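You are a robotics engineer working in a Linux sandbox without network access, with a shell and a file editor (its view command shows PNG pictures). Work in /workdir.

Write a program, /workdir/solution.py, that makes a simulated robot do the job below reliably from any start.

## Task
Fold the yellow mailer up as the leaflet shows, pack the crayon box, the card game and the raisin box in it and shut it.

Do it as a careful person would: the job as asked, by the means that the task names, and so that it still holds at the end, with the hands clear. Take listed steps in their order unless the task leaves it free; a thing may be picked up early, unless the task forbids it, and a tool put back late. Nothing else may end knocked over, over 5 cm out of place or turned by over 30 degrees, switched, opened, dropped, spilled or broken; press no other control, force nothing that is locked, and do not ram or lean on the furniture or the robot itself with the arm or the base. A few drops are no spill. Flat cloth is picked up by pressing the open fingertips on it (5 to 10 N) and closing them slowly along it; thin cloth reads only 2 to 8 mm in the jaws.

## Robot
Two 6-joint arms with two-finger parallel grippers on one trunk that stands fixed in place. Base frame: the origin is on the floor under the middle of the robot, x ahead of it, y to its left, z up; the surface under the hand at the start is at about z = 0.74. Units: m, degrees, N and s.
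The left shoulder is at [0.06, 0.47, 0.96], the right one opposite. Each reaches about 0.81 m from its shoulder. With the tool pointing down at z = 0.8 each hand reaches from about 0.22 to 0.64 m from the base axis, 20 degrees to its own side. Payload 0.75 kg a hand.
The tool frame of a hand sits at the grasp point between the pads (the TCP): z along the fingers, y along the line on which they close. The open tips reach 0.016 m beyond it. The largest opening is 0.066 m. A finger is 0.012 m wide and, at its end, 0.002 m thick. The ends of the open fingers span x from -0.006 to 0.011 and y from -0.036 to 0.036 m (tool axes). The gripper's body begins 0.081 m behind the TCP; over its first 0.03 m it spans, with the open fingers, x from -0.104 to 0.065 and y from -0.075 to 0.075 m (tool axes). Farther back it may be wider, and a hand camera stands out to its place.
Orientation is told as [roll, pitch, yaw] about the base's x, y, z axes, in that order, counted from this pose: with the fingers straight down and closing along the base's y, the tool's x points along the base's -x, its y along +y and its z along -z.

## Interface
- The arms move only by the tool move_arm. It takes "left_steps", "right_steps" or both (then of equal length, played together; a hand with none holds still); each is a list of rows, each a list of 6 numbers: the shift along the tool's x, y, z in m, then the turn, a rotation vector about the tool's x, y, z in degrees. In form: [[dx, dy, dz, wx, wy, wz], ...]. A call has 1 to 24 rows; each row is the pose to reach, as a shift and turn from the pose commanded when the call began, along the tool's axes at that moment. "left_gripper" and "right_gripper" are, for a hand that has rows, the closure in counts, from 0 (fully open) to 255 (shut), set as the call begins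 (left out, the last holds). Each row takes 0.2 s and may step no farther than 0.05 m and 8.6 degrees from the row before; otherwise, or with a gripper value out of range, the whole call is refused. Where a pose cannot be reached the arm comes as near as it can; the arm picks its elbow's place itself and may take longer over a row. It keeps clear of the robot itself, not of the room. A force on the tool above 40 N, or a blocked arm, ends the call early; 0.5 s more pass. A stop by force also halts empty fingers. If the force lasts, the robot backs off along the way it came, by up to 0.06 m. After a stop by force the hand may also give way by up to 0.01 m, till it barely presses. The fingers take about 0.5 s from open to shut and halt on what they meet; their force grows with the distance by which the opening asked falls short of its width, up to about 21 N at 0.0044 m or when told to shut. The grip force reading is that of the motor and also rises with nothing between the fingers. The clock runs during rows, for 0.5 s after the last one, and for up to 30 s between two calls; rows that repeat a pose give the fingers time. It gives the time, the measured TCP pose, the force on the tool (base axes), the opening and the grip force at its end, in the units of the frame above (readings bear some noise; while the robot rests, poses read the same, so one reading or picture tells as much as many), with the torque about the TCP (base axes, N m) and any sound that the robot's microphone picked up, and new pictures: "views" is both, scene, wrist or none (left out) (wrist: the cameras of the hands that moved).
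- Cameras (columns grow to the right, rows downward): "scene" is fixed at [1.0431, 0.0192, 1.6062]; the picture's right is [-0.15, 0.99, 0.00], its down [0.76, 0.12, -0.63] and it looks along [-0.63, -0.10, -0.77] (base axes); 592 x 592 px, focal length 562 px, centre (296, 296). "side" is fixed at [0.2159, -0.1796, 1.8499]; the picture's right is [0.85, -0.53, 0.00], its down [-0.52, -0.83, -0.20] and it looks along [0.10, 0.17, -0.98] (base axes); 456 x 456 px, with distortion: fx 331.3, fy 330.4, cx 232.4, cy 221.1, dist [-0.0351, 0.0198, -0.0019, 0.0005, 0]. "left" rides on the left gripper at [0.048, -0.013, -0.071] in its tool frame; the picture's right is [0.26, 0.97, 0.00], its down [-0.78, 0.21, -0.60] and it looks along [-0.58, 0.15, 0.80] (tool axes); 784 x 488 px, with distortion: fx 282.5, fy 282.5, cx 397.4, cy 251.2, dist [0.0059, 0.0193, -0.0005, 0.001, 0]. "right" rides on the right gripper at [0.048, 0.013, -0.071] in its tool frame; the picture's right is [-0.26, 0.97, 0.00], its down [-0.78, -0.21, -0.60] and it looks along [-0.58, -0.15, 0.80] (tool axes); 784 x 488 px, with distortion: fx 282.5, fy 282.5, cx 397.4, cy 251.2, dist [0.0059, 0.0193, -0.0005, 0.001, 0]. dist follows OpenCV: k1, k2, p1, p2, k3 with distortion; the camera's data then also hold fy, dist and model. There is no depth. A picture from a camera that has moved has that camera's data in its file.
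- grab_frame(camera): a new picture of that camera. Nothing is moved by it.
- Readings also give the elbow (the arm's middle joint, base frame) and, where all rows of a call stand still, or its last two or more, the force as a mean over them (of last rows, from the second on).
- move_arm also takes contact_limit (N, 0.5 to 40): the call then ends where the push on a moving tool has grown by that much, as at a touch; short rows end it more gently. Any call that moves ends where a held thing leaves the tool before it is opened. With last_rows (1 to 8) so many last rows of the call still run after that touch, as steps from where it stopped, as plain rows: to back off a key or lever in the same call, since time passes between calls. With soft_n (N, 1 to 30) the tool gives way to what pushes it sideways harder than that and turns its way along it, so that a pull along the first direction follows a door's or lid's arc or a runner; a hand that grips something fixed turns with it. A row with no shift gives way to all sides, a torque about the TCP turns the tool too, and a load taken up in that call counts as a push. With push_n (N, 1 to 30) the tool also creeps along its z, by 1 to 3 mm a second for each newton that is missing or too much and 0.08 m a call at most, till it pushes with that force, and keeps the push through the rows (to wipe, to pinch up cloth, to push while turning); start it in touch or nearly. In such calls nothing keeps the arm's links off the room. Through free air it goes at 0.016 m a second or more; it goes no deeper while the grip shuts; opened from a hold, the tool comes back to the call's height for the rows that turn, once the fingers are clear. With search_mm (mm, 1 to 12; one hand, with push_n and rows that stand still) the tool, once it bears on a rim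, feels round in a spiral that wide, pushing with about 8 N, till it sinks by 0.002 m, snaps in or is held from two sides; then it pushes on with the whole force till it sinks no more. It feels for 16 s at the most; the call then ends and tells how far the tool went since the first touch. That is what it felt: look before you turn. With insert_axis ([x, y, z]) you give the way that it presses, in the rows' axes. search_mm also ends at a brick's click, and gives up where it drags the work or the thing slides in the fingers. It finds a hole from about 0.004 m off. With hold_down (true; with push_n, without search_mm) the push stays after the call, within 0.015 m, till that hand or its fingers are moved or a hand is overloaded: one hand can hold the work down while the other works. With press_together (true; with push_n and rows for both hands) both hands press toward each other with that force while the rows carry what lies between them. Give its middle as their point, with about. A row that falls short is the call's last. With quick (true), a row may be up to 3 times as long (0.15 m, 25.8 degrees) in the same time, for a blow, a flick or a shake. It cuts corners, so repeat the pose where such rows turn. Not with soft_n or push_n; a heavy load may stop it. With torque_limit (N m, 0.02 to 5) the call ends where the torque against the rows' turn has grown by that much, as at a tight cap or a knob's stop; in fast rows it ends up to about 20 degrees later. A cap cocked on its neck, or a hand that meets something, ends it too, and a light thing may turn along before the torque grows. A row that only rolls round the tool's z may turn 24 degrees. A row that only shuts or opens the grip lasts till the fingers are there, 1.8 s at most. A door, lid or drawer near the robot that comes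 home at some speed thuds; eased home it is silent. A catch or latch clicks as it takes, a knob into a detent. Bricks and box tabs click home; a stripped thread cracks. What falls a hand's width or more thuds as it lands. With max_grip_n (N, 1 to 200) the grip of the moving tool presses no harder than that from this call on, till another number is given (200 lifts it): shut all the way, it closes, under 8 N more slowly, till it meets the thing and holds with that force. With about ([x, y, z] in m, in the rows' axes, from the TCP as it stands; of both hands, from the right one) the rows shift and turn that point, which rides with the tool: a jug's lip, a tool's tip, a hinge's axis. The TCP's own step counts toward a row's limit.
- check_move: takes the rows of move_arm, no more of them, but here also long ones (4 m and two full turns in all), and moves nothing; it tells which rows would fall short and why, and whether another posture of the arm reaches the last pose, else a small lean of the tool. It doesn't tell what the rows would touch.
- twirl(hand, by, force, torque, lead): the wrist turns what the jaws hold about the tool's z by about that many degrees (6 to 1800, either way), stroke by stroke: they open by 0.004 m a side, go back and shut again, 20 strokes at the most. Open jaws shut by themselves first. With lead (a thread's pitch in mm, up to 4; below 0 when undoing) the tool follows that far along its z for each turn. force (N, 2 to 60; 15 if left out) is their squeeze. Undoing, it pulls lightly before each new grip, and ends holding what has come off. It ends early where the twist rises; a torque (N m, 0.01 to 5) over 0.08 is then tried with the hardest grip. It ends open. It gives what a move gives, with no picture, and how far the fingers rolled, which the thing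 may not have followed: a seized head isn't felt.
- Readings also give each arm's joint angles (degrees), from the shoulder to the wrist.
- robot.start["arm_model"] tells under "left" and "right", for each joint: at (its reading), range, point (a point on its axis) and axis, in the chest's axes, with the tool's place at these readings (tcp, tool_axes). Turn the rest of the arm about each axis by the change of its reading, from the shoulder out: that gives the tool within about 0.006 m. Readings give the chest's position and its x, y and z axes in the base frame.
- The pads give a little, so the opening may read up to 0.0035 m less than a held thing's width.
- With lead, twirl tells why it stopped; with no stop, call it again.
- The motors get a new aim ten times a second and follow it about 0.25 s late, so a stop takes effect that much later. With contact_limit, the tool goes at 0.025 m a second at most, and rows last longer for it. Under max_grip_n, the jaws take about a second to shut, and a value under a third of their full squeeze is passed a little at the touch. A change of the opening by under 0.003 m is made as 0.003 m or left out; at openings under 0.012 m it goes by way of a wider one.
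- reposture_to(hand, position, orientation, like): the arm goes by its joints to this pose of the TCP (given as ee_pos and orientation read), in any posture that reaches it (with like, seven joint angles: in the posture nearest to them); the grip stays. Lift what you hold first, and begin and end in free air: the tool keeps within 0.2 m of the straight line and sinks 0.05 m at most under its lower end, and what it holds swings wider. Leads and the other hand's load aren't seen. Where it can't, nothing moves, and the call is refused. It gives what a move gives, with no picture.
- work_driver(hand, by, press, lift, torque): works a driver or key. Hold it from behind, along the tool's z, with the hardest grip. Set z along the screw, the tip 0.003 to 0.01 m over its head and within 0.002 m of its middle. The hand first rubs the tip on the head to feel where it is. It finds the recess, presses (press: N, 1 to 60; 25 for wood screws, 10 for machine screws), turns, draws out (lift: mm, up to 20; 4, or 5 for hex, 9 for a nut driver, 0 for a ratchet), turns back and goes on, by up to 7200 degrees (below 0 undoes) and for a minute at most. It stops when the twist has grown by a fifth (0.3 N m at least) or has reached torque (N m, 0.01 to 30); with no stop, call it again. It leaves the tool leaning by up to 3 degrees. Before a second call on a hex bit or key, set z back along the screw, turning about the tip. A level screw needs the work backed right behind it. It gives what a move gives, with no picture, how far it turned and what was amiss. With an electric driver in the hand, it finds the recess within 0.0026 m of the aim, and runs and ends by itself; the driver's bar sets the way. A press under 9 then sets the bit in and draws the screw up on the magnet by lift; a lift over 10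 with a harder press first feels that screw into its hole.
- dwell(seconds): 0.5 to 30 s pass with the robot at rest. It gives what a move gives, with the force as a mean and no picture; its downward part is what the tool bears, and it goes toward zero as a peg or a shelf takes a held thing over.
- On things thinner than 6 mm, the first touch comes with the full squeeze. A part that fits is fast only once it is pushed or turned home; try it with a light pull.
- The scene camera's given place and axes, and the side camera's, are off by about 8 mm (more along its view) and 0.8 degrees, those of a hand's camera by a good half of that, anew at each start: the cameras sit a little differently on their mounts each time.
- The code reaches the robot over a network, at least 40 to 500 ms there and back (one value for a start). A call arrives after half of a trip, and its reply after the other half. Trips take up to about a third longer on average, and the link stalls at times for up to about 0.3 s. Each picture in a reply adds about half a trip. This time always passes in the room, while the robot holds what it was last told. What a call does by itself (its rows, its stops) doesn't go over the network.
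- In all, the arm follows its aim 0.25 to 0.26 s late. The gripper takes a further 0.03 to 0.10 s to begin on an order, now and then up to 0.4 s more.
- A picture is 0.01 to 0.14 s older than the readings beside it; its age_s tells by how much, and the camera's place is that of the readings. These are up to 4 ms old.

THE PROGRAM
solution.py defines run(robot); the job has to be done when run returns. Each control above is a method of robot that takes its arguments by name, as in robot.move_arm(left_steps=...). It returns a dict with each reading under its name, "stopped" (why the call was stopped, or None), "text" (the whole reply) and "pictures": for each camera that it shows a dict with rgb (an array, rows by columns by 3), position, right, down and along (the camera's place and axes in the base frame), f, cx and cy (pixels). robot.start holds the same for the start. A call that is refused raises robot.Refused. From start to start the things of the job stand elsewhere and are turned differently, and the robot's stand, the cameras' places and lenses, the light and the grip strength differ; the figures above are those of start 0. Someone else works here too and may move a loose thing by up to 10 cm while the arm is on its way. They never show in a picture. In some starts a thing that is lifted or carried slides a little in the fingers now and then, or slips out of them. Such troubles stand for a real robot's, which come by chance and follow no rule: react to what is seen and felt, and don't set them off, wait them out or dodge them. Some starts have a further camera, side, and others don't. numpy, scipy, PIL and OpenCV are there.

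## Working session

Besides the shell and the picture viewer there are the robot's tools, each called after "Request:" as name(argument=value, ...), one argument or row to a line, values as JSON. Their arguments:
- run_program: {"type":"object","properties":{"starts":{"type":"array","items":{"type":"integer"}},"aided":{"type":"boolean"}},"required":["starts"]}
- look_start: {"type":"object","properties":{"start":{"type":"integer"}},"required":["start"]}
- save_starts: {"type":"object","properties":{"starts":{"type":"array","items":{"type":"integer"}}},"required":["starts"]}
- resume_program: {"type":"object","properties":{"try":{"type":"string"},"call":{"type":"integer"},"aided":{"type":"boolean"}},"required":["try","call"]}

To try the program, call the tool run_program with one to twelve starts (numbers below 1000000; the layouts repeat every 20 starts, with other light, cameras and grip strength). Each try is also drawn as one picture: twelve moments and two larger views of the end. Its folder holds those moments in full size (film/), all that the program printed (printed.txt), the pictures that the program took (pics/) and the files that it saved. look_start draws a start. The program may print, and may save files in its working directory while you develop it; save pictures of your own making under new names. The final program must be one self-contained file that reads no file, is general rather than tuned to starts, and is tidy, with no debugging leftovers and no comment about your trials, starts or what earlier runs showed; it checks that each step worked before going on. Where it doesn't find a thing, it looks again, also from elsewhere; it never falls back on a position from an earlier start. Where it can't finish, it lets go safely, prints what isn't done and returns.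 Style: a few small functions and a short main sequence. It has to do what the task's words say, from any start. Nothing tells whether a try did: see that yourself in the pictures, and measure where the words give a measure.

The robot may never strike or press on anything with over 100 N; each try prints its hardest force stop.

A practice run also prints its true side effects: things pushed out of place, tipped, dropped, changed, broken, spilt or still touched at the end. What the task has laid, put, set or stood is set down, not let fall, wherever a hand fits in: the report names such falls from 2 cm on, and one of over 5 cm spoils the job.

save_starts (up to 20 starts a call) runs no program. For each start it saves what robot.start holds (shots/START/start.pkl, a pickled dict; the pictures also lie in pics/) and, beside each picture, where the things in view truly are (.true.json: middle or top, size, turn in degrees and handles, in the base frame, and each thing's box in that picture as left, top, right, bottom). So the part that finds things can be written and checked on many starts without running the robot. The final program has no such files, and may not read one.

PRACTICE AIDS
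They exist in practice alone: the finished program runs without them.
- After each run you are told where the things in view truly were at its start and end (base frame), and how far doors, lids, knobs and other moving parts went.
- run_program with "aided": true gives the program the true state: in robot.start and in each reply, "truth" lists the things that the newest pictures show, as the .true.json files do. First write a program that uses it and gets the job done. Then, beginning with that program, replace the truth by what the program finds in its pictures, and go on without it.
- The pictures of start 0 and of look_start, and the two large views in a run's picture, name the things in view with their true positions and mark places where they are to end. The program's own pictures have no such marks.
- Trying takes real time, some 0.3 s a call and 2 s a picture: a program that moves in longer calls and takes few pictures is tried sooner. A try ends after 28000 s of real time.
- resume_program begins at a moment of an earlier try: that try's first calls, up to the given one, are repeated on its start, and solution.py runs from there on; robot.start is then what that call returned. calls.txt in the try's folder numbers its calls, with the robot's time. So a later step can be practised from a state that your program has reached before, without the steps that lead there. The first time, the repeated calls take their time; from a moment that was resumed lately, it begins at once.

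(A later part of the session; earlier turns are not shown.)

Request:
run_program(
  starts=[0,20,5,9,13,16,17,12],
  aided=true,
)

```text
start 0: the program ran to its end; ended at 1238 s after 479 calls; force stops 1, the hardest at 40 N; side effects: none; picture: runs/076_start0/film.png
truly, at the start (base frame, m): yellow mailer middle [0.373, -0.103, 0.741], turned -65.0 degrees; crayon box middle [0.285, 0.28, 0.748], turned 108.0 degrees; yellow mailer inside top [0.377, -0.101, 0.743], turned -65.0 degrees; card game middle [0.255, -0.371, 0.749], turned 83.0 degrees; raisin box middle [0.454, -0.432, 0.749], turned 100.0 degrees; yellow mailer left outer wall middle [0.318, 0.016, 0.741], turned to -0.0 degrees (shut 90.0, open 0.0); yellow mailer left back ear middle [0.402, 0.043, 0.741], turned to 0.0 degrees (shut 90.0, open 0.0); yellow mailer left wall top middle [0.303, 0.048, 0.741], turned to 0.0 degrees (shut 90.0, open 0.0); yellow mailer left inner wall middle [0.288, 0.08, 0.741], turned to 0.0 degrees (shut 90.0, open 0.0); yellow mailer left front ear middle [0.243, -0.031, 0.741], turned to -0.0 degrees (shut 90.0, open 0.0); yellow mailer back wall middle [0.454, -0.065, 0.741], turned to -0.0 degrees (shut 90.0, open 0.0); yellow mailer left lid wing middle [0.486, 0.073, 0.741], turned to 0.0 degrees (shut 90.0, open 0.0); yellow mailer front wall middle [0.293, -0.14, 0.741], turned to 0.0 degrees (shut 90.0, open 0.0); yellow mailer lid middle [0.533, -0.028, 0.741], turned to -0.0 degrees (shut 90.0, open 0.0); yellow mailer right back ear middle [0.504, -0.174, 0.741], turned to 0.0 degrees (shut 90.0, open 0.0); yellow mailer right outer wall middle [0.429, -0.221, 0.741], turned to -0.0 degrees (shut 90.0, open 0.0)
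truly, at the end (base frame, m): yellow mailer middle [0.264, -0.077, 0.781], turned -91.0 degrees; crayon box middle [0.294, 0.332, 0.748], turned 91.0 degrees; yellow mailer inside top [0.268, -0.077, 0.779], turned -91.0 degrees; card game middle [0.255, -0.371, 0.749], turned 83.0 degrees; raisin box middle [0.454, -0.432, 0.749], turned 100.0 degrees; yellow mailer right inner wall middle [0.306, -0.234, 0.828], turned to 33.2 degrees (shut 90.0, open 0.0); yellow mailer right front ear middle [0.261, -0.172, 0.825], turned to 89.4 degrees (shut 90.0, open 0.0); yellow mailer right wall top middle [0.282, -0.236, 0.802], turned to 39.8 degrees (shut 90.0, open 0.0); yellow mailer right outer wall middle [0.271, -0.205, 0.79], turned to 24.9 degrees (shut 90.0, open 0.0); yellow mailer right back ear middle [0.334, -0.18, 0.766], turned to 75.0 degrees (shut 90.0, open 0.0); yellow mailer front wall middle [0.245, -0.077, 0.843], turned to 89.5 degrees (shut 90.0, open 0.0); yellow mailer left inner wall middle [0.275, 0.123, 0.788], turned to 12.3 degrees (shut 90.0, open 0.0); yellow mailer left wall top middle [0.267, 0.09, 0.781], turned to 4.5 degrees (shut 90.0, open 0.0); yellow mailer right lid wing middle [0.423, -0.191, 0.742], turned to 1.1 degrees (shut 90.0, open 0.0); yellow mailer left outer wall middle [0.266, 0.054, 0.781], turned to 0.1 degrees (shut 90.0, open 0.0); yellow mailer left front ear middle [0.264, 0.018, 0.825], turned to 88.4 degrees (shut 90.0, open 0.0)
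truly, parts that move: yellow mailer left outer wall turns from 90 (shut) to 0 (open) degrees: -0 at the start, -0 to 3.3 on the way, 0.1 at the end; yellow mailer left back ear turns from 90 (shut) to 0 (open) degrees: 0 at the start, 0 to 163.2 on the way, 88.1 at the end; yellow mailer left wall top turns from 90 (shut) to 0 (open) degrees: 0 at the start, 0 to 18.8 on the way, 4.5 at the end; yellow mailer left inner wall turns from 90 (shut) to 0 (open) degrees: 0 at the start, 0 to 35.9 on the way, 12.3 at the end; yellow mailer left front ear turns from 90 (shut) to 0 (open) degrees: -0 at the start, -75.2 to 153.3 on the way, 88.4 at the end; yellow mailer back wall turns from 90 (shut) to 0 (open) degrees: -0 at the start, -0 to 92.4 on the way, 47.7 at the end; yellow mailer left lid wing turns from 90 (shut) to 0 (open) degrees: 0 at the start, 0 to 0 on the way, 0 at the end; yellow mailer front wall turns from 90 (shut) to 0 (open) degrees: 0 at the start, 0 to 160.1 on the way, 89.5 at the end
folding the front: stopped in row 2 (right hand): the force on the tool passed its limit at 40 N (the readings are from after the stop); the commanded pose is now the measured one
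locking the right wall: stopped in row 5 (right hand): the held thing left the tool; the commanded pose is now the measured one
locking the right wall: the fingers missed a back ear
Stopped, since stopped in row 15 (right hand): the held thing left the tool; the commanded pose is now the measured one. Not done: folding the tray, packing the cartons, shutting the mailer

start 20: the program ran to its end; ended at 649 s after 259 calls; force stops 0; side effects: none; picture: runs/076_start20/film.png
truly, at the start (base frame, m): yellow mailer middle [0.373, -0.103, 0.741], turned -65.0 degrees; crayon box middle [0.285, 0.28, 0.748], turned 108.0 degrees; yellow mailer inside top [0.377, -0.101, 0.743], turned -65.0 degrees; card game middle [0.255, -0.371, 0.749], turned 83.0 degrees; raisin box middle [0.454, -0.432, 0.749], turned 100.0 degrees; yellow mailer left outer wall middle [0.318, 0.016, 0.741], turned to -0.0 degrees (shut 90.0, open 0.0); yellow mailer left front ear middle [0.243, -0.031, 0.741], turned to -0.0 degrees (shut 90.0, open 0.0); yellow mailer left wall top middle [0.303, 0.048, 0.741], turned to 0.0 degrees (shut 90.0, open 0.0); yellow mailer left inner wall middle [0.288, 0.08, 0.741], turned to 0.0 degrees (shut 90.0, open 0.0); yellow mailer left back ear middle [0.402, 0.043, 0.741], turned to 0.0 degrees (shut 90.0, open 0.0); yellow mailer front wall middle [0.293, -0.14, 0.741], turned to 0.0 degrees (shut 90.0, open 0.0); yellow mailer back wall middle [0.454, -0.065, 0.741], turned to -0.0 degrees (shut 90.0, open 0.0); yellow mailer left lid wing middle [0.486, 0.073, 0.741], turned to 0.0 degrees (shut 90.0, open 0.0); yellow mailer right front ear middle [0.345, -0.249, 0.741], turned to -0.0 degrees (shut 90.0, open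 0.0); yellow mailer lid middle [0.533, -0.028, 0.741], turned to -0.0 degrees (shut 90.0, open 0.0); yellow mailer right outer wall middle [0.429, -0.221, 0.741], turned to -0.0 degrees (shut 90.0, open 0.0)
truly, at the end (base frame, m): yellow mailer middle [0.397, 0.016, 0.741], turned -88.0 degrees; crayon box middle [0.295, 0.329, 0.748], turned 90.0 degrees; yellow mailer inside top [0.401, 0.016, 0.743], turned -88.0 degrees; card game middle [0.255, -0.371, 0.749], turned 83.0 degrees; raisin box middle [0.454, -0.432, 0.749], turned 100.0 degrees; yellow mailer left front ear middle [0.306, 0.134, 0.742], turned to 0.6 degrees (shut 90.0, open 0.0); yellow mailer left inner wall middle [0.391, 0.218, 0.742], turned to 0.1 degrees (shut 90.0, open 0.0); yellow mailer right front ear middle [0.313, -0.105, 0.75], turned to 17.4 degrees (shut 90.0, open 0.0); yellow mailer left wall top middle [0.392, 0.183, 0.742], turned to -0.1 degrees (shut 90.0, open 0.0); yellow mailer right inner wall middle [0.402, -0.186, 0.742], turned to -0.0 degrees (shut 90.0, open 0.0); yellow mailer left outer wall middle [0.393, 0.147, 0.742], turned to 0.0 degrees (shut 90.0, open 0.0); yellow mailer right wall top middle [0.401, -0.15, 0.742], turned to 0.1 degrees (shut 90.0, open 0.0); yellow mailer left back ear middle [0.456, 0.114, 0.781], turned to 86.9 degrees (shut 90.0, open 0.0); yellow mailer right outer wall middle [0.4, -0.115, 0.742], turned to 0.0 degrees (shut 90.0, open 0.0); yellow mailer right back ear middle [0.461, -0.078, 0.781], turned to 87.2 degrees (shut 90.0, open 0.0); yellow mailer left lid wing middle [0.537, 0.131, 0.825], turned to 0.0 degrees (shut 90.0, open 0.0)
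truly, parts that move: yellow mailer left outer wall turns from 90 (shut) to 0 (open) degrees: -0 at the start, -0 to 0.2 on the way, 0 at the end; yellow mailer left front ear turns from 90 (shut) to 0 (open) degrees: -0 at the start, -0 to 0.6 on the way, 0.6 at the end; yellow mailer left wall top turns from 90 (shut) to 0 (open) degrees: 0 at the start, -0.1 to 0.1 on the way, -0.1 at the end; yellow mailer left inner wall turns from 90 (shut) to 0 (open) degrees: 0 at the start, 0 to 0.1 on the way, 0.1 at the end; yellow mailer left back ear turns from 90 (shut) to 0 (open) degrees: 0 at the start, 0 to 165.4 on the way, 86.9 at the end; yellow mailer front wall turns from 90 (shut) to 0 (open) degrees: 0 at the start, 0 to 15.2 on the way, 1.3 at the end; yellow mailer back wall turns from 90 (shut) to 0 (open) degrees: -0 at the start, -0.1 to 91.1 on the way, 44 at the end; yellow mailer left lid wing turns from 90 (shut) to 0 (open) degrees: 0 at the start, 0 to 0 on the way, 0 at the end
Stopped, since folding the front did not work. Not done: folding the tray, packing the cartons, shutting the mailer

start 5: the program ran to its end; ended at 1362 s after 495 calls; force stops 1, the hardest at 40 N; side effects: none; picture: runs/076_start5/film.png
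truly, at the start (base frame, m): yellow mailer middle [0.306, 0.016, 0.741], turned -91.0 degrees; crayon box middle [0.295, 0.349, 0.748], turned 131.0 degrees; yellow mailer inside top [0.31, 0.016, 0.743], turned -91.0 degrees; card game middle [0.327, -0.329, 0.749], turned 75.0 degrees; raisin box middle [0.545, -0.326, 0.749], turned -33.0 degrees; yellow mailer right inner wall middle [0.301, -0.186, 0.741], turned to 0.0 degrees (shut 90.0, open 0.0); yellow mailer right back ear middle [0.391, -0.106, 0.741], turned to 0.0 degrees (shut 90.0, open 0.0); yellow mailer right lid wing middle [0.48, -0.099, 0.741], turned to 0.0 degrees (shut 90.0, open 0.0); yellow mailer left outer wall middle [0.308, 0.147, 0.741], turned to -0.0 degrees (shut 90.0, open 0.0); yellow mailer left front ear middle [0.22, 0.137, 0.741], turned to -0.0 degrees (shut 90.0, open 0.0); yellow mailer right wall top middle [0.302, -0.151, 0.741], turned to 0.0 degrees (shut 90.0, open 0.0); yellow mailer left wall top middle [0.309, 0.183, 0.741], turned to 0.0 degrees (shut 90.0, open 0.0); yellow mailer front wall middle [0.217, 0.017, 0.741], turned to 0.0 degrees (shut 90.0, open 0.0); yellow mailer left inner wall middle [0.31, 0.218, 0.741], turned to 0.0 degrees (shut 90.0, open 0.0); yellow mailer right outer wall middle [0.303, -0.115, 0.741], turned to -0.0 degrees (shut 90.0, open 0.0); yellow mailer left back ear middle [0.396, 0.134, 0.741], turned to 0.0 degrees (shut 90.0, open 0.0)
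truly, at the end (base frame, m): yellow mailer middle [0.349, 0.021, 0.776], turned -106.0 degrees; crayon box middle [0.295, 0.349, 0.748], turned 131.0 degrees; card game middle [0.327, -0.329, 0.749], turned 75.0 degrees; raisin box middle [0.545, -0.326, 0.749], turned -33.0 degrees; yellow mailer right wall top middle [0.334, -0.129, 0.812], turned to 51.5 degrees (shut 90.0, open 0.0); yellow mailer right inner wall middle [0.355, -0.109, 0.831], turned to 48.4 degrees (shut 90.0, open 0.0); yellow mailer left front ear middle [0.369, 0.115, 0.825], turned to 88.0 degrees (shut 90.0, open 0.0); yellow mailer right front ear middle [0.315, -0.069, 0.824], turned to 89.4 degrees (shut 90.0, open 0.0); yellow mailer left inner wall middle [0.413, 0.211, 0.787], turned to 17.4 degrees (shut 90.0, open 0.0); yellow mailer right outer wall middle [0.327, -0.101, 0.792], turned to 40.3 degrees (shut 90.0, open 0.0); yellow mailer left wall top middle [0.397, 0.181, 0.777], turned to 2.7 degrees (shut 90.0, open 0.0); yellow mailer left outer wall middle [0.386, 0.147, 0.777], turned to 0.7 degrees (shut 90.0, open 0.0); yellow mailer front wall middle [0.322, 0.029, 0.838], turned to 83.2 degrees (shut 90.0, open 0.0); yellow mailer right back ear middle [0.39, -0.095, 0.771], turned to 79.0 degrees (shut 90.0, open 0.0); yellow mailer left back ear middle [0.445, 0.094, 0.772], turned to 84.4 degrees (shut 90.0, open 0.0); yellow mailer right lid wing middle [0.475, -0.132, 0.761], turned to -1.3 degrees (shut 90.0, open 0.0)
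truly, parts that move: yellow mailer right inner wall turns from 90 (shut) to 0 (open) degrees: 0 at the start, 0 to 90.2 on the way, 48.4 at the end; yellow mailer right back ear turns from 90 (shut) to 0 (open) degrees: 0 at the start, 0 to 163.9 on the way, 79 at the end; yellow mailer right lid wing turns from 90 (shut) to 0 (open) degrees: 0 at the start, -2.7 to 0 on the way, -1.3 at the end; yellow mailer left outer wall turns from 90 (shut) to 0 (open) degrees: -0 at the start, -0 to 1.8 on the way, 0.7 at the end; yellow mailer left front ear turns from 90 (shut) to 0 (open) degrees: -0 at the start, -12.9 to 154.4 on the way, 88 at the end; yellow mailer right wall top turns from 90 (shut) to 0 (open) degrees: 0 at the start, -0.1 to 92.2 on the way, 51.5 at the end; yellow mailer left wall top turns from 90 (shut) to 0 (open) degrees: 0 at the start, 0 to 17.2 on the way, 2.7 at the end; yellow mailer front wall turns from 90 (shut) to 0 (open) degrees: 0 at the start, 0 to 141.2 on the way, 83.2 at the end
folding the front: stopped in row 3 (right hand): the force on the tool passed its limit at 40 N (the readings are from after the stop); the commanded pose is now the measured one
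locking the right wall: the fingers missed a back ear
locking the right wall: the left hand cannot reach its place
Stopped, since locking the right wall did not work. Not done: folding the tray, packing the cartons, shutting the mailer

start 9: the program ran to its end; ended at 672 s after 279 calls; force stops 0; side effects: none; picture: runs/076_start9/film.png
truly, at the start (base frame, m): yellow mailer middle [0.267, 0.078, 0.741], turned -91.0 degrees; crayon box middle [0.246, 0.414, 0.748], turned -144.0 degrees; yellow mailer inside top [0.271, 0.078, 0.743], turned -91.0 degrees; card game middle [0.313, -0.228, 0.749], turned -21.0 degrees; raisin box middle [0.448, -0.166, 0.749], turned 113.0 degrees; yellow mailer right inner wall middle [0.264, -0.124, 0.741], turned to 0.0 degrees (shut 90.0, open 0.0); yellow mailer right wall top middle [0.265, -0.089, 0.741], turned to 0.0 degrees (shut 90.0, open 0.0); yellow mailer right back ear middle [0.353, -0.043, 0.741], turned to 0.0 degrees (shut 90.0, open 0.0); yellow mailer right outer wall middle [0.265, -0.053, 0.741], turned to -0.0 degrees (shut 90.0, open 0.0); yellow mailer right lid wing middle [0.442, -0.035, 0.741], turned to 0.0 degrees (shut 90.0, open 0.0); yellow mailer right front ear middle [0.178, -0.041, 0.741], turned to -0.0 degrees (shut 90.0, open 0.0); yellow mailer left back ear middle [0.356, 0.197, 0.741], turned to 0.0 degrees (shut 90.0, open 0.0); yellow mailer left outer wall middle [0.269, 0.209, 0.741], turned to -0.0 degrees (shut 90.0, open 0.0); yellow mailer left lid wing middle [0.445, 0.187, 0.741], turned to 0.0 degrees (shut 90.0, open 0.0); yellow mailer left wall top middle [0.269, 0.245, 0.741], turned to 0.0 degrees (shut 90.0, open 0.0); yellow mailer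 back wall middle [0.356, 0.077, 0.741], turned to -0.0 degrees (shut 90.0, open 0.0)
truly, at the end (base frame, m): yellow mailer middle [0.395, 0.018, 0.741], turned -89.0 degrees; crayon box middle [0.246, 0.414, 0.748], turned -144.0 degrees; yellow mailer inside top [0.399, 0.018, 0.743], turned -89.0 degrees; card game middle [0.273, -0.331, 0.749], turned 0.0 degrees; raisin box middle [0.447, -0.334, 0.749], turned 90.0 degrees; yellow mailer left front ear middle [0.306, 0.137, 0.743], turned to 0.0 degrees (shut 90.0, open 0.0); yellow mailer left inner wall middle [0.392, 0.22, 0.742], turned to -0.0 degrees (shut 90.0, open 0.0); yellow mailer right front ear middle [0.31, -0.102, 0.751], turned to 18.6 degrees (shut 90.0, open 0.0); yellow mailer right inner wall middle [0.398, -0.184, 0.742], turned to 0.0 degrees (shut 90.0, open 0.0); yellow mailer left wall top middle [0.392, 0.185, 0.742], turned to 0.1 degrees (shut 90.0, open 0.0); yellow mailer right wall top middle [0.398, -0.149, 0.742], turned to 0.2 degrees (shut 90.0, open 0.0); yellow mailer left outer wall middle [0.393, 0.149, 0.742], turned to 0.0 degrees (shut 90.0, open 0.0); yellow mailer left back ear middle [0.455, 0.115, 0.781], turned to 87.0 degrees (shut 90.0, open 0.0); yellow mailer right outer wall middle [0.397, -0.113, 0.742], turned to 0.0 degrees (shut 90.0, open 0.0); yellow mailer right back ear middle [0.458, -0.077, 0.781], turned to 86.5 degrees (shut 90.0, open 0.0); yellow mailer left lid wing middle [0.537, 0.132, 0.824], turned to 0.0 degrees (shut 90.0, open 0.0)
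truly, parts that move: yellow mailer right inner wall turns from 90 (shut) to 0 (open) degrees: 0 at the start, 0 to 0.1 on the way, 0 at the end; yellow mailer right wall top turns from 90 (shut) to 0 (open) degrees: 0 at the start, -0.1 to 0.2 on the way, 0.2 at the end; yellow mailer right back ear turns from 90 (shut) to 0 (open) degrees: 0 at the start, 0 to 160.1 on the way, 86.5 at the end; yellow mailer right outer wall turns from 90 (shut) to 0 (open) degrees: -0 at the start, -0 to 0.6 on the way, 0 at the end; yellow mailer right lid wing turns from 90 (shut) to 0 (open) degrees: 0 at the start, 0 to 0.1 on the way, 0.1 at the end; yellow mailer right front ear turns from 90 (shut) to 0 (open) degrees: -0 at the start, -0 to 45.4 on the way, 18.6 at the end; yellow mailer left back ear turns from 90 (shut) to 0 (open) degrees: 0 at the start, 0 to 161.2 on the way, 87 at the end; yellow mailer left outer wall turns from 90 (shut) to 0 (open) degrees: -0 at the start, -0 to 0.1 on the way, 0 at the end
clearing the card game away: the card game is not where it was
Stopped, since folding the front did not work. Not done: folding the tray, packing the cartons, shutting the mailer

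start 13: the program ran to its end; ended at 1349 s after 519 calls; force stops 3, the hardest at 42 N; side effects: none; picture: runs/076_start13/film.png
truly, at the start (base frame, m): yellow mailer middle [0.367, 0.006, 0.741], turned 37.0 degrees; crayon box middle [0.382, 0.331, 0.748], turned -28.0 degrees; yellow mailer inside top [0.365, 0.009, 0.743], turned 37.0 degrees; card game middle [0.444, -0.31, 0.749], turned 25.0 degrees; raisin box middle [0.457, -0.162, 0.749], turned -160.0 degrees; yellow mailer left front ear middle [0.324, -0.137, 0.741], turned to -0.0 degrees (shut 90.0, open 0.0); yellow mailer lid middle [0.261, 0.147, 0.741], turned to -0.0 degrees (shut 90.0, open 0.0); yellow mailer back wall middle [0.314, 0.077, 0.741], turned to -0.0 degrees (shut 90.0, open 0.0); yellow mailer right lid wing middle [0.35, 0.213, 0.741], turned to 0.0 degrees (shut 90.0, open 0.0); yellow mailer right back ear middle [0.411, 0.148, 0.741], turned to 0.0 degrees (shut 90.0, open 0.0); yellow mailer left outer wall middle [0.263, -0.073, 0.741], turned to -0.0 degrees (shut 90.0, open 0.0); yellow mailer left wall top middle [0.234, -0.095, 0.741], turned to 0.0 degrees (shut 90.0, open 0.0); yellow mailer front wall middle [0.421, -0.065, 0.741], turned to 0.0 degrees (shut 90.0, open 0.0); yellow mailer left inner wall middle [0.206, -0.116, 0.741], turned to 0.0 degrees (shut 90.0, open 0.0); yellow mailer tuck flap middle [0.211, 0.213, 0.741], turned to -0.0 degrees (shut 90.0, open 0.0); yellow mailer right outer wall middle [0.472, 0.084, 0.741], turned to -0.0 degrees (shut 90.0, open 0.0)
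truly, at the end (base frame, m): yellow mailer middle [0.369, 0.007, 0.78], turned -85.0 degrees; crayon box middle [0.374, 0.355, 0.748], turned 0.0 degrees; yellow mailer inside top [0.373, 0.007, 0.779], turned -85.0 degrees; card game middle [0.444, -0.31, 0.749], turned 25.0 degrees; raisin box middle [0.468, -0.404, 0.749], turned -134.0 degrees; yellow mailer left inner wall middle [0.362, 0.204, 0.793], turned to 30.3 degrees (shut 90.0, open 0.0); yellow mailer left front ear middle [0.356, 0.102, 0.835], turned to 86.8 degrees (shut 90.0, open 0.0); yellow mailer left wall top middle [0.354, 0.173, 0.781], turned to 0.3 degrees (shut 90.0, open 0.0); yellow mailer right front ear middle [0.373, -0.088, 0.834], turned to 90.0 degrees (shut 90.0, open 0.0); yellow mailer right inner wall middle [0.43, -0.139, 0.83], turned to 54.2 degrees (shut 90.0, open 0.0); yellow mailer left outer wall middle [0.357, 0.137, 0.781], turned to 0.4 degrees (shut 90.0, open 0.0); yellow mailer right wall top middle [0.407, -0.147, 0.806], turned to 19.9 degrees (shut 90.0, open 0.0); yellow mailer right outer wall middle [0.392, -0.118, 0.792], turned to 30.4 degrees (shut 90.0, open 0.0); yellow mailer front wall middle [0.343, 0.004, 0.847], turned to 75.4 degrees (shut 90.0, open 0.0); yellow mailer left back ear middle [0.433, 0.105, 0.767], turned to 96.8 degrees (shut 90.0, open 0.0); yellow mailer right back ear middle [0.45, -0.081, 0.767], turned to 90.0 degrees (shut 90.0, open 0.0)
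truly, parts that move: yellow mailer left front ear turns from 90 (shut) to 0 (open) degrees: -0 at the start, -10.6 to 155.7 on the way, 86.8 at the end; yellow mailer lid turns from 90 (shut) to 0 (open) degrees: -0 at the start, -0.4 to -0 on the way, -0.1 at the end; yellow mailer back wall turns from 90 (shut) to 0 (open) degrees: -0 at the start, -0.1 to 91.5 on the way, 43.1 at the end; yellow mailer right lid wing turns from 90 (shut) to 0 (open) degrees: 0 at the start, 0 to 0.1 on the way, 0.1 at the end; yellow mailer right back ear turns from 90 (shut) to 0 (open) degrees: 0 at the start, 0 to 165.2 on the way, 90 at the end; yellow mailer left outer wall turns from 90 (shut) to 0 (open) degrees: -0 at the start, -0 to 3.1 on the way, 0.4 at the end; yellow mailer left wall top turns from 90 (shut) to 0 (open) degrees: 0 at the start, 0 to 14.1 on the way, 0.3 at the end; yellow mailer front wall turns from 90 (shut) to 0 (open) degrees: 0 at the start, 0 to 140.1 on the way, 75.4 at the end
folding the front: stopped in row 3 (right hand): the force on the tool passed its limit at 40 N (the readings are from after the stop); the commanded pose is now the measured one
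folding the front: stopped in row 3 (right hand): the force on the tool passed its limit at 40 N (the readings are from after the stop); the commanded pose is now the measured one
locking the right wall: stopped in row 3 (right hand): the force on the tool passed its limit at 42 N (the readings are from after the stop); the commanded pose is now the measured one
locking the right wall: the left hand cannot reach its place
locking the right wall: the left hand cannot reach its place
Stopped, since locking the right wall did not work. Not done: folding the tray, packing the cartons, shutting the mailer

start 16: the program ran to its end; ended at 671 s after 262 calls; force stops 0; side effects: none; picture: runs/076_start16/film.png
truly, at the start (base frame, m): yellow mailer middle [0.35, 0.145, 0.741], turned 146.0 degrees; crayon box middle [0.357, 0.363, 0.748], turned -25.0 degrees; yellow mailer inside top [0.348, 0.142, 0.743], turned 146.0 degrees; card game middle [0.551, -0.341, 0.749], turned -67.0 degrees; raisin box middle [0.368, -0.368, 0.749], turned 21.0 degrees; yellow mailer front wall middle [0.4, 0.219, 0.741], turned to 0.0 degrees (shut 90.0, open 0.0); yellow mailer left lid wing middle [0.344, -0.064, 0.741], turned to 0.0 degrees (shut 90.0, open 0.0); yellow mailer right front ear middle [0.299, 0.284, 0.741], turned to -0.0 degrees (shut 90.0, open 0.0); yellow mailer right outer wall middle [0.241, 0.218, 0.741], turned to -0.0 degrees (shut 90.0, open 0.0); yellow mailer left front ear middle [0.499, 0.151, 0.741], turned to -0.0 degrees (shut 90.0, open 0.0); yellow mailer back wall middle [0.301, 0.071, 0.741], turned to -0.0 degrees (shut 90.0, open 0.0); yellow mailer tuck flap middle [0.206, -0.072, 0.741], turned to -0.0 degrees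 (shut 90.0, open 0.0); yellow mailer left outer wall middle [0.459, 0.072, 0.741], turned to -0.0 degrees (shut 90.0, open 0.0); yellow mailer right wall top middle [0.211, 0.238, 0.741], turned to -0.0 degrees (shut 90.0, open 0.0); yellow mailer lid middle [0.252, -0.002, 0.741], turned to -0.0 degrees (shut 90.0, open 0.0); yellow mailer right back ear middle [0.202, 0.139, 0.741], turned to 0.0 degrees (shut 90.0, open 0.0)
truly, at the end (base frame, m): yellow mailer middle [0.392, 0.021, 0.741], turned -89.0 degrees; crayon box middle [0.357, 0.363, 0.748], turned -25.0 degrees; yellow mailer inside top [0.396, 0.021, 0.743], turned -89.0 degrees; card game middle [0.551, -0.341, 0.749], turned -67.0 degrees; raisin box middle [0.368, -0.368, 0.749], turned 21.0 degrees; yellow mailer left front ear middle [0.303, 0.14, 0.742], turned to 0.4 degrees (shut 90.0, open 0.0); yellow mailer left inner wall middle [0.39, 0.223, 0.742], turned to -0.0 degrees (shut 90.0, open 0.0); yellow mailer left wall top middle [0.39, 0.188, 0.742], turned to 0.1 degrees (shut 90.0, open 0.0); yellow mailer right front ear middle [0.306, -0.099, 0.747], turned to 13.3 degrees (shut 90.0, open 0.0); yellow mailer right inner wall middle [0.395, -0.181, 0.742], turned to 0.0 degrees (shut 90.0, open 0.0); yellow mailer left outer wall middle [0.391, 0.152, 0.742], turned to 0.0 degrees (shut 90.0, open 0.0); yellow mailer right wall top middle [0.395, -0.146, 0.742], turned to 0.2 degrees (shut 90.0, open 0.0); yellow mailer left back ear middle [0.452, 0.118, 0.781], turned to 87.7 degrees (shut 90.0, open 0.0); yellow mailer right outer wall middle [0.394, -0.11, 0.742], turned to 0.0 degrees (shut 90.0, open 0.0); yellow mailer right back ear middle [0.455, -0.074, 0.781], turned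 to 87.4 degrees (shut 90.0, open 0.0); yellow mailer left lid wing middle [0.533, 0.134, 0.826], turned to 0.3 degrees (shut 90.0, open 0.0)
truly, parts that move: yellow mailer front wall turns from 90 (shut) to 0 (open) degrees: 0 at the start, 0 to 15 on the way, 0.2 at the end; yellow mailer left lid wing turns from 90 (shut) to 0 (open) degrees: 0 at the start, 0 to 0.3 on the way, 0.3 at the end; yellow mailer right front ear turns from 90 (shut) to 0 (open) degrees: -0 at the start, -0 to 28.9 on the way, 13.3 at the end; yellow mailer right outer wall turns from 90 (shut) to 0 (open) degrees: -0 at the start, -0 to 0.1 on the way, 0 at the end; yellow mailer left front ear turns from 90 (shut) to 0 (open) degrees: -0 at the start, -0 to 0.4 on the way, 0.4 at the end; yellow mailer back wall turns from 90 (shut) to 0 (open) degrees: -0 at the start, -0.1 to 91.7 on the way, 44.4 at the end; yellow mailer tuck flap turns from 90 (shut) to 0 (open) degrees: -0 at the start, -0 to -0 on the way, 0 at the end; yellow mailer left outer wall turns from 90 (shut) to 0 (open) degrees: -0 at the start, -0 to 0.2 on the way, 0 at the end
Stopped, since folding the front did not work. Not done: folding the tray, packing the cartons, shutting the mailer

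start 17: the program ran to its end; ended at 631 s after 260 calls; force stops 0; side effects: none; picture: runs/076_start17/film.png
truly, at the start (base frame, m): yellow mailer middle [0.31, 0.07, 0.741], turned -109.0 degrees; crayon box middle [0.268, 0.429, 0.748], turned 149.0 degrees; yellow mailer inside top [0.314, 0.069, 0.743], turned -109.0 degrees; card game middle [0.309, -0.238, 0.749], turned 167.0 degrees; raisin box middle [0.447, -0.254, 0.749], turned -57.0 degrees; yellow mailer left outer wall middle [0.352, 0.194, 0.741], turned to -0.0 degrees (shut 90.0, open 0.0); yellow mailer left front ear middle [0.266, 0.212, 0.741], turned to -0.0 degrees (shut 90.0, open 0.0); yellow mailer left wall top middle [0.364, 0.228, 0.741], turned to 0.0 degrees (shut 90.0, open 0.0); yellow mailer front wall middle [0.226, 0.098, 0.741], turned to 0.0 degrees (shut 90.0, open 0.0); yellow mailer left back ear middle [0.432, 0.156, 0.741], turned to 0.0 degrees (shut 90.0, open 0.0); yellow mailer back wall middle [0.395, 0.041, 0.741], turned to -0.0 degrees (shut 90.0, open 0.0); yellow mailer left inner wall middle [0.375, 0.262, 0.741], turned to 0.0 degrees (shut 90.0, open 0.0); yellow mailer right back ear middle [0.355, -0.072, 0.741], turned to 0.0 degrees (shut 90.0, open 0.0); yellow mailer right inner wall middle [0.246, -0.121, 0.741], turned to 0.0 degrees (shut 90.0, open 0.0); yellow mailer right wall top middle [0.257, -0.088, 0.741], turned to 0.0 degrees (shut 90.0, open 0.0); yellow mailer right outer wall middle [0.268, -0.054, 0.741], turned to -0.0 degrees (shut 90.0, open 0.0)
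truly, at the end (base frame, m): yellow mailer middle [0.395, 0.019, 0.741], turned -89.0 degrees; crayon box middle [0.268, 0.429, 0.748], turned 149.0 degrees; yellow mailer inside top [0.399, 0.019, 0.743], turned -89.0 degrees; card game middle [0.296, -0.327, 0.749], turned -180.0 degrees; raisin box middle [0.449, -0.326, 0.749], turned -45.0 degrees; yellow mailer left front ear middle [0.305, 0.136, 0.743], turned to 0.1 degrees (shut 90.0, open 0.0); yellow mailer left inner wall middle [0.391, 0.221, 0.742], turned to -0.0 degrees (shut 90.0, open 0.0); yellow mailer right front ear middle [0.311, -0.102, 0.753], turned to 22.8 degrees (shut 90.0, open 0.0); yellow mailer left wall top middle [0.391, 0.185, 0.742], turned to 0.0 degrees (shut 90.0, open 0.0); yellow mailer right inner wall middle [0.4, -0.183, 0.742], turned to 0.0 degrees (shut 90.0, open 0.0); yellow mailer left outer wall middle [0.392, 0.15, 0.742], turned to 0.0 degrees (shut 90.0, open 0.0); yellow mailer right wall top middle [0.399, -0.148, 0.742], turned to -0.0 degrees (shut 90.0, open 0.0); yellow mailer left back ear middle [0.455, 0.116, 0.781], turned to 88.6 degrees (shut 90.0, open 0.0); yellow mailer right outer wall middle [0.399, -0.112, 0.742], turned to 0.0 degrees (shut 90.0, open 0.0); yellow mailer right back ear middle [0.46, -0.076, 0.781], turned to 87.2 degrees (shut 90.0, open 0.0); yellow mailer left lid wing middle [0.537, 0.133, 0.824], turned to 0.0 degrees (shut 90.0, open 0.0)
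truly, parts that move: yellow mailer left outer wall turns from 90 (shut) to 0 (open) degrees: -0 at the start, -0 to 0.1 on the way, 0 at the end; yellow mailer left front ear turns from 90 (shut) to 0 (open) degrees: -0 at the start, -0 to 0.1 on the way, 0.1 at the end; yellow mailer left wall top turns from 90 (shut) to 0 (open) degrees: 0 at the start, 0 to 0.1 on the way, 0 at the end; yellow mailer front wall turns from 90 (shut) to 0 (open) degrees: 0 at the start, 0 to 18 on the way, 3.6 at the end; yellow mailer left back ear turns from 90 (shut) to 0 (open) degrees: 0 at the start, 0 to 165.7 on the way, 88.6 at the end; yellow mailer back wall turns from 90 (shut) to 0 (open) degrees: -0 at the start, -0.1 to 90.7 on the way, 43.5 at the end; yellow mailer left inner wall turns from 90 (shut) to 0 (open) degrees: 0 at the start, 0 to 0 on the way, -0 at the end; yellow mailer right back ear turns from 90 (shut) to 0 (open) degrees: 0 at the start, 0 to 166.3 on the way, 87.2 at the end
Stopped, since folding the front did not work. Not done: folding the tray, packing the cartons, shutting the mailer

start 12: the program ran to its end; ended at 1442 s after 554 calls; force stops 3, the hardest at 40 N; side effects: none; picture: runs/076_start12/film.png
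truly, at the start (base frame, m): yellow mailer middle [0.403, 0.085, 0.741], turned -35.0 degrees; crayon box middle [0.273, 0.314, 0.748], turned 160.0 degrees; yellow mailer inside top [0.406, 0.088, 0.743], turned -35.0 degrees; card game middle [0.404, -0.192, 0.749], turned 153.0 degrees; raisin box middle [0.292, -0.419, 0.749], turned -159.0 degrees; yellow mailer left front ear middle [0.255, 0.083, 0.741], turned to -0.0 degrees (shut 90.0, open 0.0); yellow mailer left outer wall middle [0.297, 0.161, 0.741], turned to -0.0 degrees (shut 90.0, open 0.0); yellow mailer left wall top middle [0.267, 0.181, 0.741], turned to 0.0 degrees (shut 90.0, open 0.0); yellow mailer right front ear middle [0.45, -0.056, 0.741], turned to -0.0 degrees (shut 90.0, open 0.0); yellow mailer front wall middle [0.352, 0.013, 0.741], turned to 0.0 degrees (shut 90.0, open 0.0); yellow mailer left inner wall middle [0.239, 0.202, 0.741], turned to 0.0 degrees (shut 90.0, open 0.0); yellow mailer left back ear middle [0.356, 0.226, 0.741], turned to 0.0 degrees (shut 90.0, open 0.0); yellow mailer back wall middle [0.455, 0.158, 0.741], turned to -0.0 degrees (shut 90.0, open 0.0); yellow mailer right outer wall middle [0.51, 0.009, 0.741], turned to -0.0 degrees (shut 90.0, open 0.0); yellow mailer right wall top middle [0.539, -0.012, 0.741], turned to 0.0 degrees (shut 90.0, open 0.0); yellow mailer right inner wall middle [0.568, -0.032, 0.741], turned to 0.0 degrees (shut 90.0, open 0.0)
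truly, at the end (base frame, m): yellow mailer middle [0.374, 0.003, 0.78], turned -84.0 degrees; crayon box middle [0.273, 0.314, 0.748], turned 160.0 degrees; card game middle [0.397, -0.333, 0.749], turned 135.0 degrees; raisin box middle [0.292, -0.419, 0.749], turned -159.0 degrees; yellow mailer left inner wall middle [0.364, 0.202, 0.792], turned to 25.6 degrees (shut 90.0, open 0.0); yellow mailer left front ear middle [0.361, 0.098, 0.834], turned to 87.9 degrees (shut 90.0, open 0.0); yellow mailer left wall top middle [0.358, 0.169, 0.781], turned to -0.5 degrees (shut 90.0, open 0.0); yellow mailer right front ear middle [0.38, -0.092, 0.833], turned to 88.8 degrees (shut 90.0, open 0.0); yellow mailer left outer wall middle [0.361, 0.133, 0.781], turned to 0.7 degrees (shut 90.0, open 0.0); yellow mailer right wall top middle [0.425, -0.132, 0.819], turned to 45.1 degrees (shut 90.0, open 0.0); yellow mailer right inner wall middle [0.431, -0.1, 0.83], turned to 64.3 degrees (shut 90.0, open 0.0); yellow mailer right outer wall middle [0.403, -0.114, 0.799], turned to 50.9 degrees (shut 90.0, open 0.0); yellow mailer front wall middle [0.349, 0.0, 0.847], turned to 76.7 degrees (shut 90.0, open 0.0); yellow mailer left back ear middle [0.437, 0.102, 0.767], turned to 95.0 degrees (shut 90.0, open 0.0); yellow mailer right back ear middle [0.456, -0.085, 0.767], turned to 89.0 degrees (shut 90.0, open 0.0); yellow mailer left lid wing middle [0.524, 0.13, 0.742], turned to 0.0 degrees (shut 90.0, open 0.0)
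truly, parts that move: yellow mailer left front ear turns from 90 (shut) to 0 (open) degrees: -0 at the start, -11.4 to 154.1 on the way, 87.9 at the end; yellow mailer left outer wall turns from 90 (shut) to 0 (open) degrees: -0 at the start, -0 to 0.9 on the way, 0.7 at the end; yellow mailer left wall top turns from 90 (shut) to 0 (open) degrees: 0 at the start, -0.5 to 14.8 on the way, -0.5 at the end; yellow mailer right front ear turns from 90 (shut) to 0 (open) degrees: -0 at the start, -13.3 to 155.2 on the way, 88.8 at the end; yellow mailer front wall turns from 90 (shut) to 0 (open) degrees: 0 at the start, 0 to 140.5 on the way, 76.7 at the end; yellow mailer left inner wall turns from 90 (shut) to 0 (open) degrees: 0 at the start, 0 to 57.3 on the way, 25.6 at the end; yellow mailer left back ear turns from 90 (shut) to 0 (open) degrees: 0 at the start, 0 to 165.7 on the way, 95 at the end; yellow mailer back wall turns from 90 (shut) to 0 (open) degrees: -0 at the start, -0 to 91.6 on the way, 43.2 at the end
folding the front: stopped in row 5 (left hand): the force on the tool passed its limit at 40 N (the readings are from after the stop); the commanded pose is now the measured one
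folding the front: stopped in row 3 (right hand): the force on the tool passed its limit at 40 N (the readings are from after the stop); the commanded pose is now the measured one
folding the front: stopped in row 3 (right hand): the force on the tool passed its limit at 40 N (the readings are from after the stop); the commanded pose is now the measured one
locking the right wall: the left hand cannot reach its place
locking the right wall: the left hand cannot reach its place
Stopped, since locking the right wall did not work. Not done: folding the tray, packing the cartons, shutting the mailer
```

```bash
cd /workdir/src; ./lg 076_0 076_20 076_5 076_9 076_13 076_16 076_17 076_12 | grep -v -E 'back_ear|survey' | sed 's/the force on the tool.*//; s/force on tool.*//' | cut -c1-150
```

```text
== 076_0
13 clearing crayon box away ->  (373,-103,-65)
26 sliding blank ->  (320,-17,-83)
38 sliding blank ->  (302,-1,-89)
140 raising back -> back=45(46) lid=1(-0) LBE=89(86) RBE=91(87) (406,-1,-90)
162 right front_ear -> back=45(46) RFE=22(22) (405,2,-90)
182 front -> front=2(2) back=44(45) RFE=22(22) (403,5,-88)
201 front -> front=3(4) back=43(44) RFE=24(22) (400,10,-88)
220 front -> front=18(19) back=43(44) (398,13,-87)
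241 front
259 STOP fold_front:9<fold_tray:10 stopped in row 2 (right hand): 
259   MISHAP stopped in row 2 (right hand): 
268 front -> front=100(96) back=42(44) LFE=-43(-43) RFE=-42(-42) (397,26,-81)
294 squaring tray -> front=90(86) back=41(43) (407,-4,-90)
306 right front_ear -> front=91(87) back=41(43) RFE=93(88) (406,-1,-90)
326 starting right wall -> front=91(87) back=41(42) RI=18(13) (408,0,-89)
349 left front_ear -> front=91(88) back=41(42) LFE=92(89) (408,-3,-89)
369 starting left wall -> front=91(88) back=41(42) LI=16(12) (406,-9,-89)
392 locking right wall -> front=89(88) back=85(87) (401,0,-89) -> front=92(88) back=90(92) LBE=90(98) RO=40(41) RT=50(58) RI=32(27) (391,12,-100) -> f
456 STOP roll_side:25<fold_tray:19 stopped in row 5 (right hand): held thing left tool; commanded pose is now measured one []
456   MISHAP stopped in row 5 (right hand): held thing left tool; commanded pose is now measured one ['roll_side', '_hmove', 'move', 'move'] -> front=
466 locking right wall
479 STOP look:2<fold_tray:19 stopped in row 15 (right hand): held thing left tool; commanded pose is now measured one []
479 FAILURE stopped in row 15 (right hand): held thing left tool; commanded pose is now measured one
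479 end t=1238 real=1544 cpu=96
== 076_20
13 clearing crayon box away ->  (373,-103,-65)
26 sliding blank ->  (320,-24,-83)
38 sliding blank ->  (303,-5,-89)
160 raising back -> back=45(46) lid=1(-0) LBE=90(87) RBE=91(87) (406,-3,-90)
182 right front_ear -> back=44(45) RFE=18(18) (405,3,-91)
202 front -> front=-0(0) back=44(45) RFE=18(17) (403,7,-90)
221 front -> front=-0(0) back=43(44) RFE=18(18) (400,12,-90)
240 front -> front=1(1) back=43(44) RFE=18(17) (397,16,-88)
259 FAILURE front did not work
259 end t=649 real=755 cpu=58
== 076_5
13 sliding blank ->  (302,4,-91)
115 raising back -> back=45(46) lid=1(-0) LBE=90(87) RBE=91(88) (405,-2,-91)
137 right front_ear -> back=45(45) RFE=22(22) (404,0,-91)
157 front -> front=2(2) back=44(45) RFE=22(22) (401,3,-90)
176 front -> front=3(4) back=44(44) RFE=23(22) (396,8,-90)
195 front -> front=18(20) back=44(44) (393,13,-88)
216 front
234 STOP fold_front:9<fold_tray:10 stopped in row 3 (right hand): 
234   MISHAP stopped in row 3 (right hand): 
242 front -> front=88(84) back=43(43) LFE=-21(-1) RFE=-2(-3) (394,25,-80)
268 squaring tray -> front=88(83) back=42(43) (408,-4,-90)
280 right front_ear -> front=84(84) back=42(43) RFE=89(88) (407,-1,-90)
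300 starting right wall -> front=79(84) back=42(43) RI=17(10) (405,1,-90)
323 left front_ear -> front=77(84) back=42(43) LFE=73(88) (404,-1,-90)
344 left front_ear -> front=78(84) back=42(43) LFE=74(88) RI=18(10) (402,-4,-90)
363 left front_ear -> front=77(84) back=42(43) LFE=90(88) RI=18(10) (400,-7,-90)
382 starting left wall -> front=79(84) back=42(43) LI=21(18) RI=19(10) (399,-12,-91)
405 locking right wall -> front=76(84) back=86(86) RI=18(10) (402,-1,-90) -> front=86(84) back=91(92) RO=49(51) RT=50(42) RI=14(25) (395,9,-97) -> fro
476 locking right wall
489 locking right wall
495 FAILURE locking right wall did not work
495 end t=1362 real=1659 cpu=112
== 076_9
13 clearing card game away
15   MISHAP card game is not where it was ['park', 'carry', 'pick_up'] ->  (267,78,-91)
19 clearing card game away ->  (267,78,-91)
32 clearing raisin box away ->  (267,78,-91)
47 sliding blank ->  (285,9,-86)
58 sliding blank ->  (300,0,-89)
180 raising back -> back=45(46) lid=0(-0) LBE=90(87) RBE=91(86) (406,2,-90)
202 right front_ear -> back=45(45) RFE=18(19) (405,4,-91)
222 front -> front=0(0) back=44(45) RFE=19(18) (403,10,-91)
241 front -> front=1(1) back=44(44) RFE=19(19) (399,14,-89)
260 front -> front=2(2) back=44(44) RFE=20(19) (395,18,-89)
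279 FAILURE front did not work
279 end t=672 real=789 cpu=62
== 076_13
13 sliding blank ->  (305,0,36)
24 clearing crayon box away ->  (305,0,36)
37 clearing raisin box away ->  (305,0,36)
53 sliding blank ->  (325,-14,0)
65 sliding blank ->  (326,-16,-42)
77 sliding blank ->  (307,-4,-83)
89 sliding blank ->  (300,-3,-88)
191 raising back -> back=47(47) lid=0(-0) LBE=91(88) RBE=91(87) (404,1,-91)
213 right front_ear -> back=46(46) RFE=21(22) (404,3,-92)
233 front -> front=1(0) back=45(45) RFE=20(22) (398,10,-92)
252 front -> front=2(2) back=44(45) RFE=20(21) (394,16,-91)
271 front -> front=4(4) back=44(44) RFE=23(22) (390,23,-92)
290 front -> front=18(19) back=44(44) (387,26,-91)
311 front
329 STOP fold_front:9<fold_tray:10 stopped in row 3 (right hand): 
329   MISHAP stopped in row 3 (right hand): 
339 front
356 STOP fold_front:9<fold_tray:10 stopped in row 3 (right hand): 
356   MISHAP stopped in row 3 (right hand): 
364 squaring tray -> front=83(80) back=43(43) (408,-1,-90)
376 right front_ear -> front=82(80) back=42(43) RFE=84(89) (407,0,-90)
396 starting right wall -> front=81(80) back=42(43) RI=17(16) (404,6,-91)
419 left front_ear -> front=81(80) back=42(43) LFE=84(87) (401,2,-90)
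439 starting left wall -> front=81(80) back=42(43) LI=33(31) (401,3,-91)
462 locking right wall -> front=82(80) back=86(87) (402,-3,-89)
499 STOP crease_top:15<roll_side:11 stopped in row 3 (right hand): 
499   MISHAP stopped in row 3 (right hand): 
507 locking right wall
513 locking right wall
519 FAILURE locking right wall did not work
519 end t=1348 real=1588 cpu=118
== 076_16
13 sliding blank ->  (308,13,145)
25 sliding blank ->  (322,25,-178)
37 sliding blank ->  (325,21,-136)
49 sliding blank ->  (305,3,-96)
61 sliding blank ->  (299,3,-92)
163 raising back -> back=46(47) lid=1(-0) LBE=91(88) RBE=91(87) (402,1,-90)
185 right front_ear -> back=45(46) RFE=13(13) (400,4,-91)
205 front -> front=1(0) back=45(45) RFE=12(13) (397,11,-90)
224 front -> front=0(0) back=44(45) RFE=14(14) (395,15,-89)
243 front -> front=0(0) back=44(44) RFE=14(13) (392,21,-89)
262 FAILURE front did not work
262 end t=670 real=800 cpu=60
== 076_17
13 clearing card game away ->  (310,70,-109)
26 sliding blank ->  (302,11,-92)
48 clearing raisin box away ->  (302,11,-92)
161 raising back -> back=45(45) lid=1(-0) LBE=91(89) RBE=90(87) (405,4,-90)
183 right front_ear -> back=44(45) RFE=24(23) (405,4,-91)
203 front -> front=1(1) back=44(44) RFE=23(23) (402,9,-90)
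222 front -> front=1(3) back=43(44) RFE=24(23) (399,14,-89)
241 front -> front=2(4) back=43(44) RFE=25(23) (395,19,-89)
260 FAILURE front did not work
260 end t=630 real=741 cpu=59
== 076_12
22 clearing card game away ->  (403,85,-35)
35 sliding blank ->  (313,6,-36)
47 sliding blank ->  (309,-1,-84)
59 sliding blank ->  (302,-2,-88)
161 raising back -> back=47(47) lid=0(-0) LBE=90(87) RBE=91(87) (405,-1,-90)
183 right front_ear -> back=47(47) RFE=19(19) (402,1,-91)
203 front -> front=1(1) back=45(46) RFE=19(18) (398,8,-91)
222 front -> front=2(2) back=45(45) RFE=20(18) (393,13,-90)
241 front -> front=3(3) back=44(45) RFE=20(18) (388,19,-90)
260 front -> front=18(19) back=44(44) (384,23,-89)
281 front
295 STOP fold_front:9<fold_tray:10 stopped in row 5 (left hand): 
295   MISHAP stopped in row 5 (left hand): 
303 front
320 STOP fold_front:9<fold_tray:10 stopped in row 3 (right hand): 
320   MISHAP stopped in row 3 (right hand): 
328 front
345 STOP fold_front:9<fold_tray:10 stopped in row 3 (right hand): 
345   MISHAP stopped in row 3 (right hand): 
354 squaring tray -> front=83(81) back=42(43) (406,-3,-91)
366 right front_ear -> front=81(81) back=42(43) RFE=77(88) (404,1,-91)
386 starting right wall -> front=81(81) back=42(43) RFE=76(88) RI=15(14) (404,3,-91)
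409 starting right wall -> front=81(81) back=42(43) RFE=75(88) RI=17(16) (399,5,-92)
432 left front_ear -> front=81(81) back=42(43) LFE=88(88) RFE=75(88) (398,2,-92)
452 starting left wall -> front=81(81) back=42(43) LI=27(26) RFE=73(88) (396,-2,-92)
475 locking right wall -> front=82(81) back=85(86) RFE=73(88) (401,1,-89) -> front=84(81) back=88(88) RFE=73(85) RO=34(34) RT=52(46) RI=32(51) (392,12
542 locking right wall
548 locking right wall
554 FAILURE locking right wall did not work
554 end t=1441 real=1686 cpu=130
```

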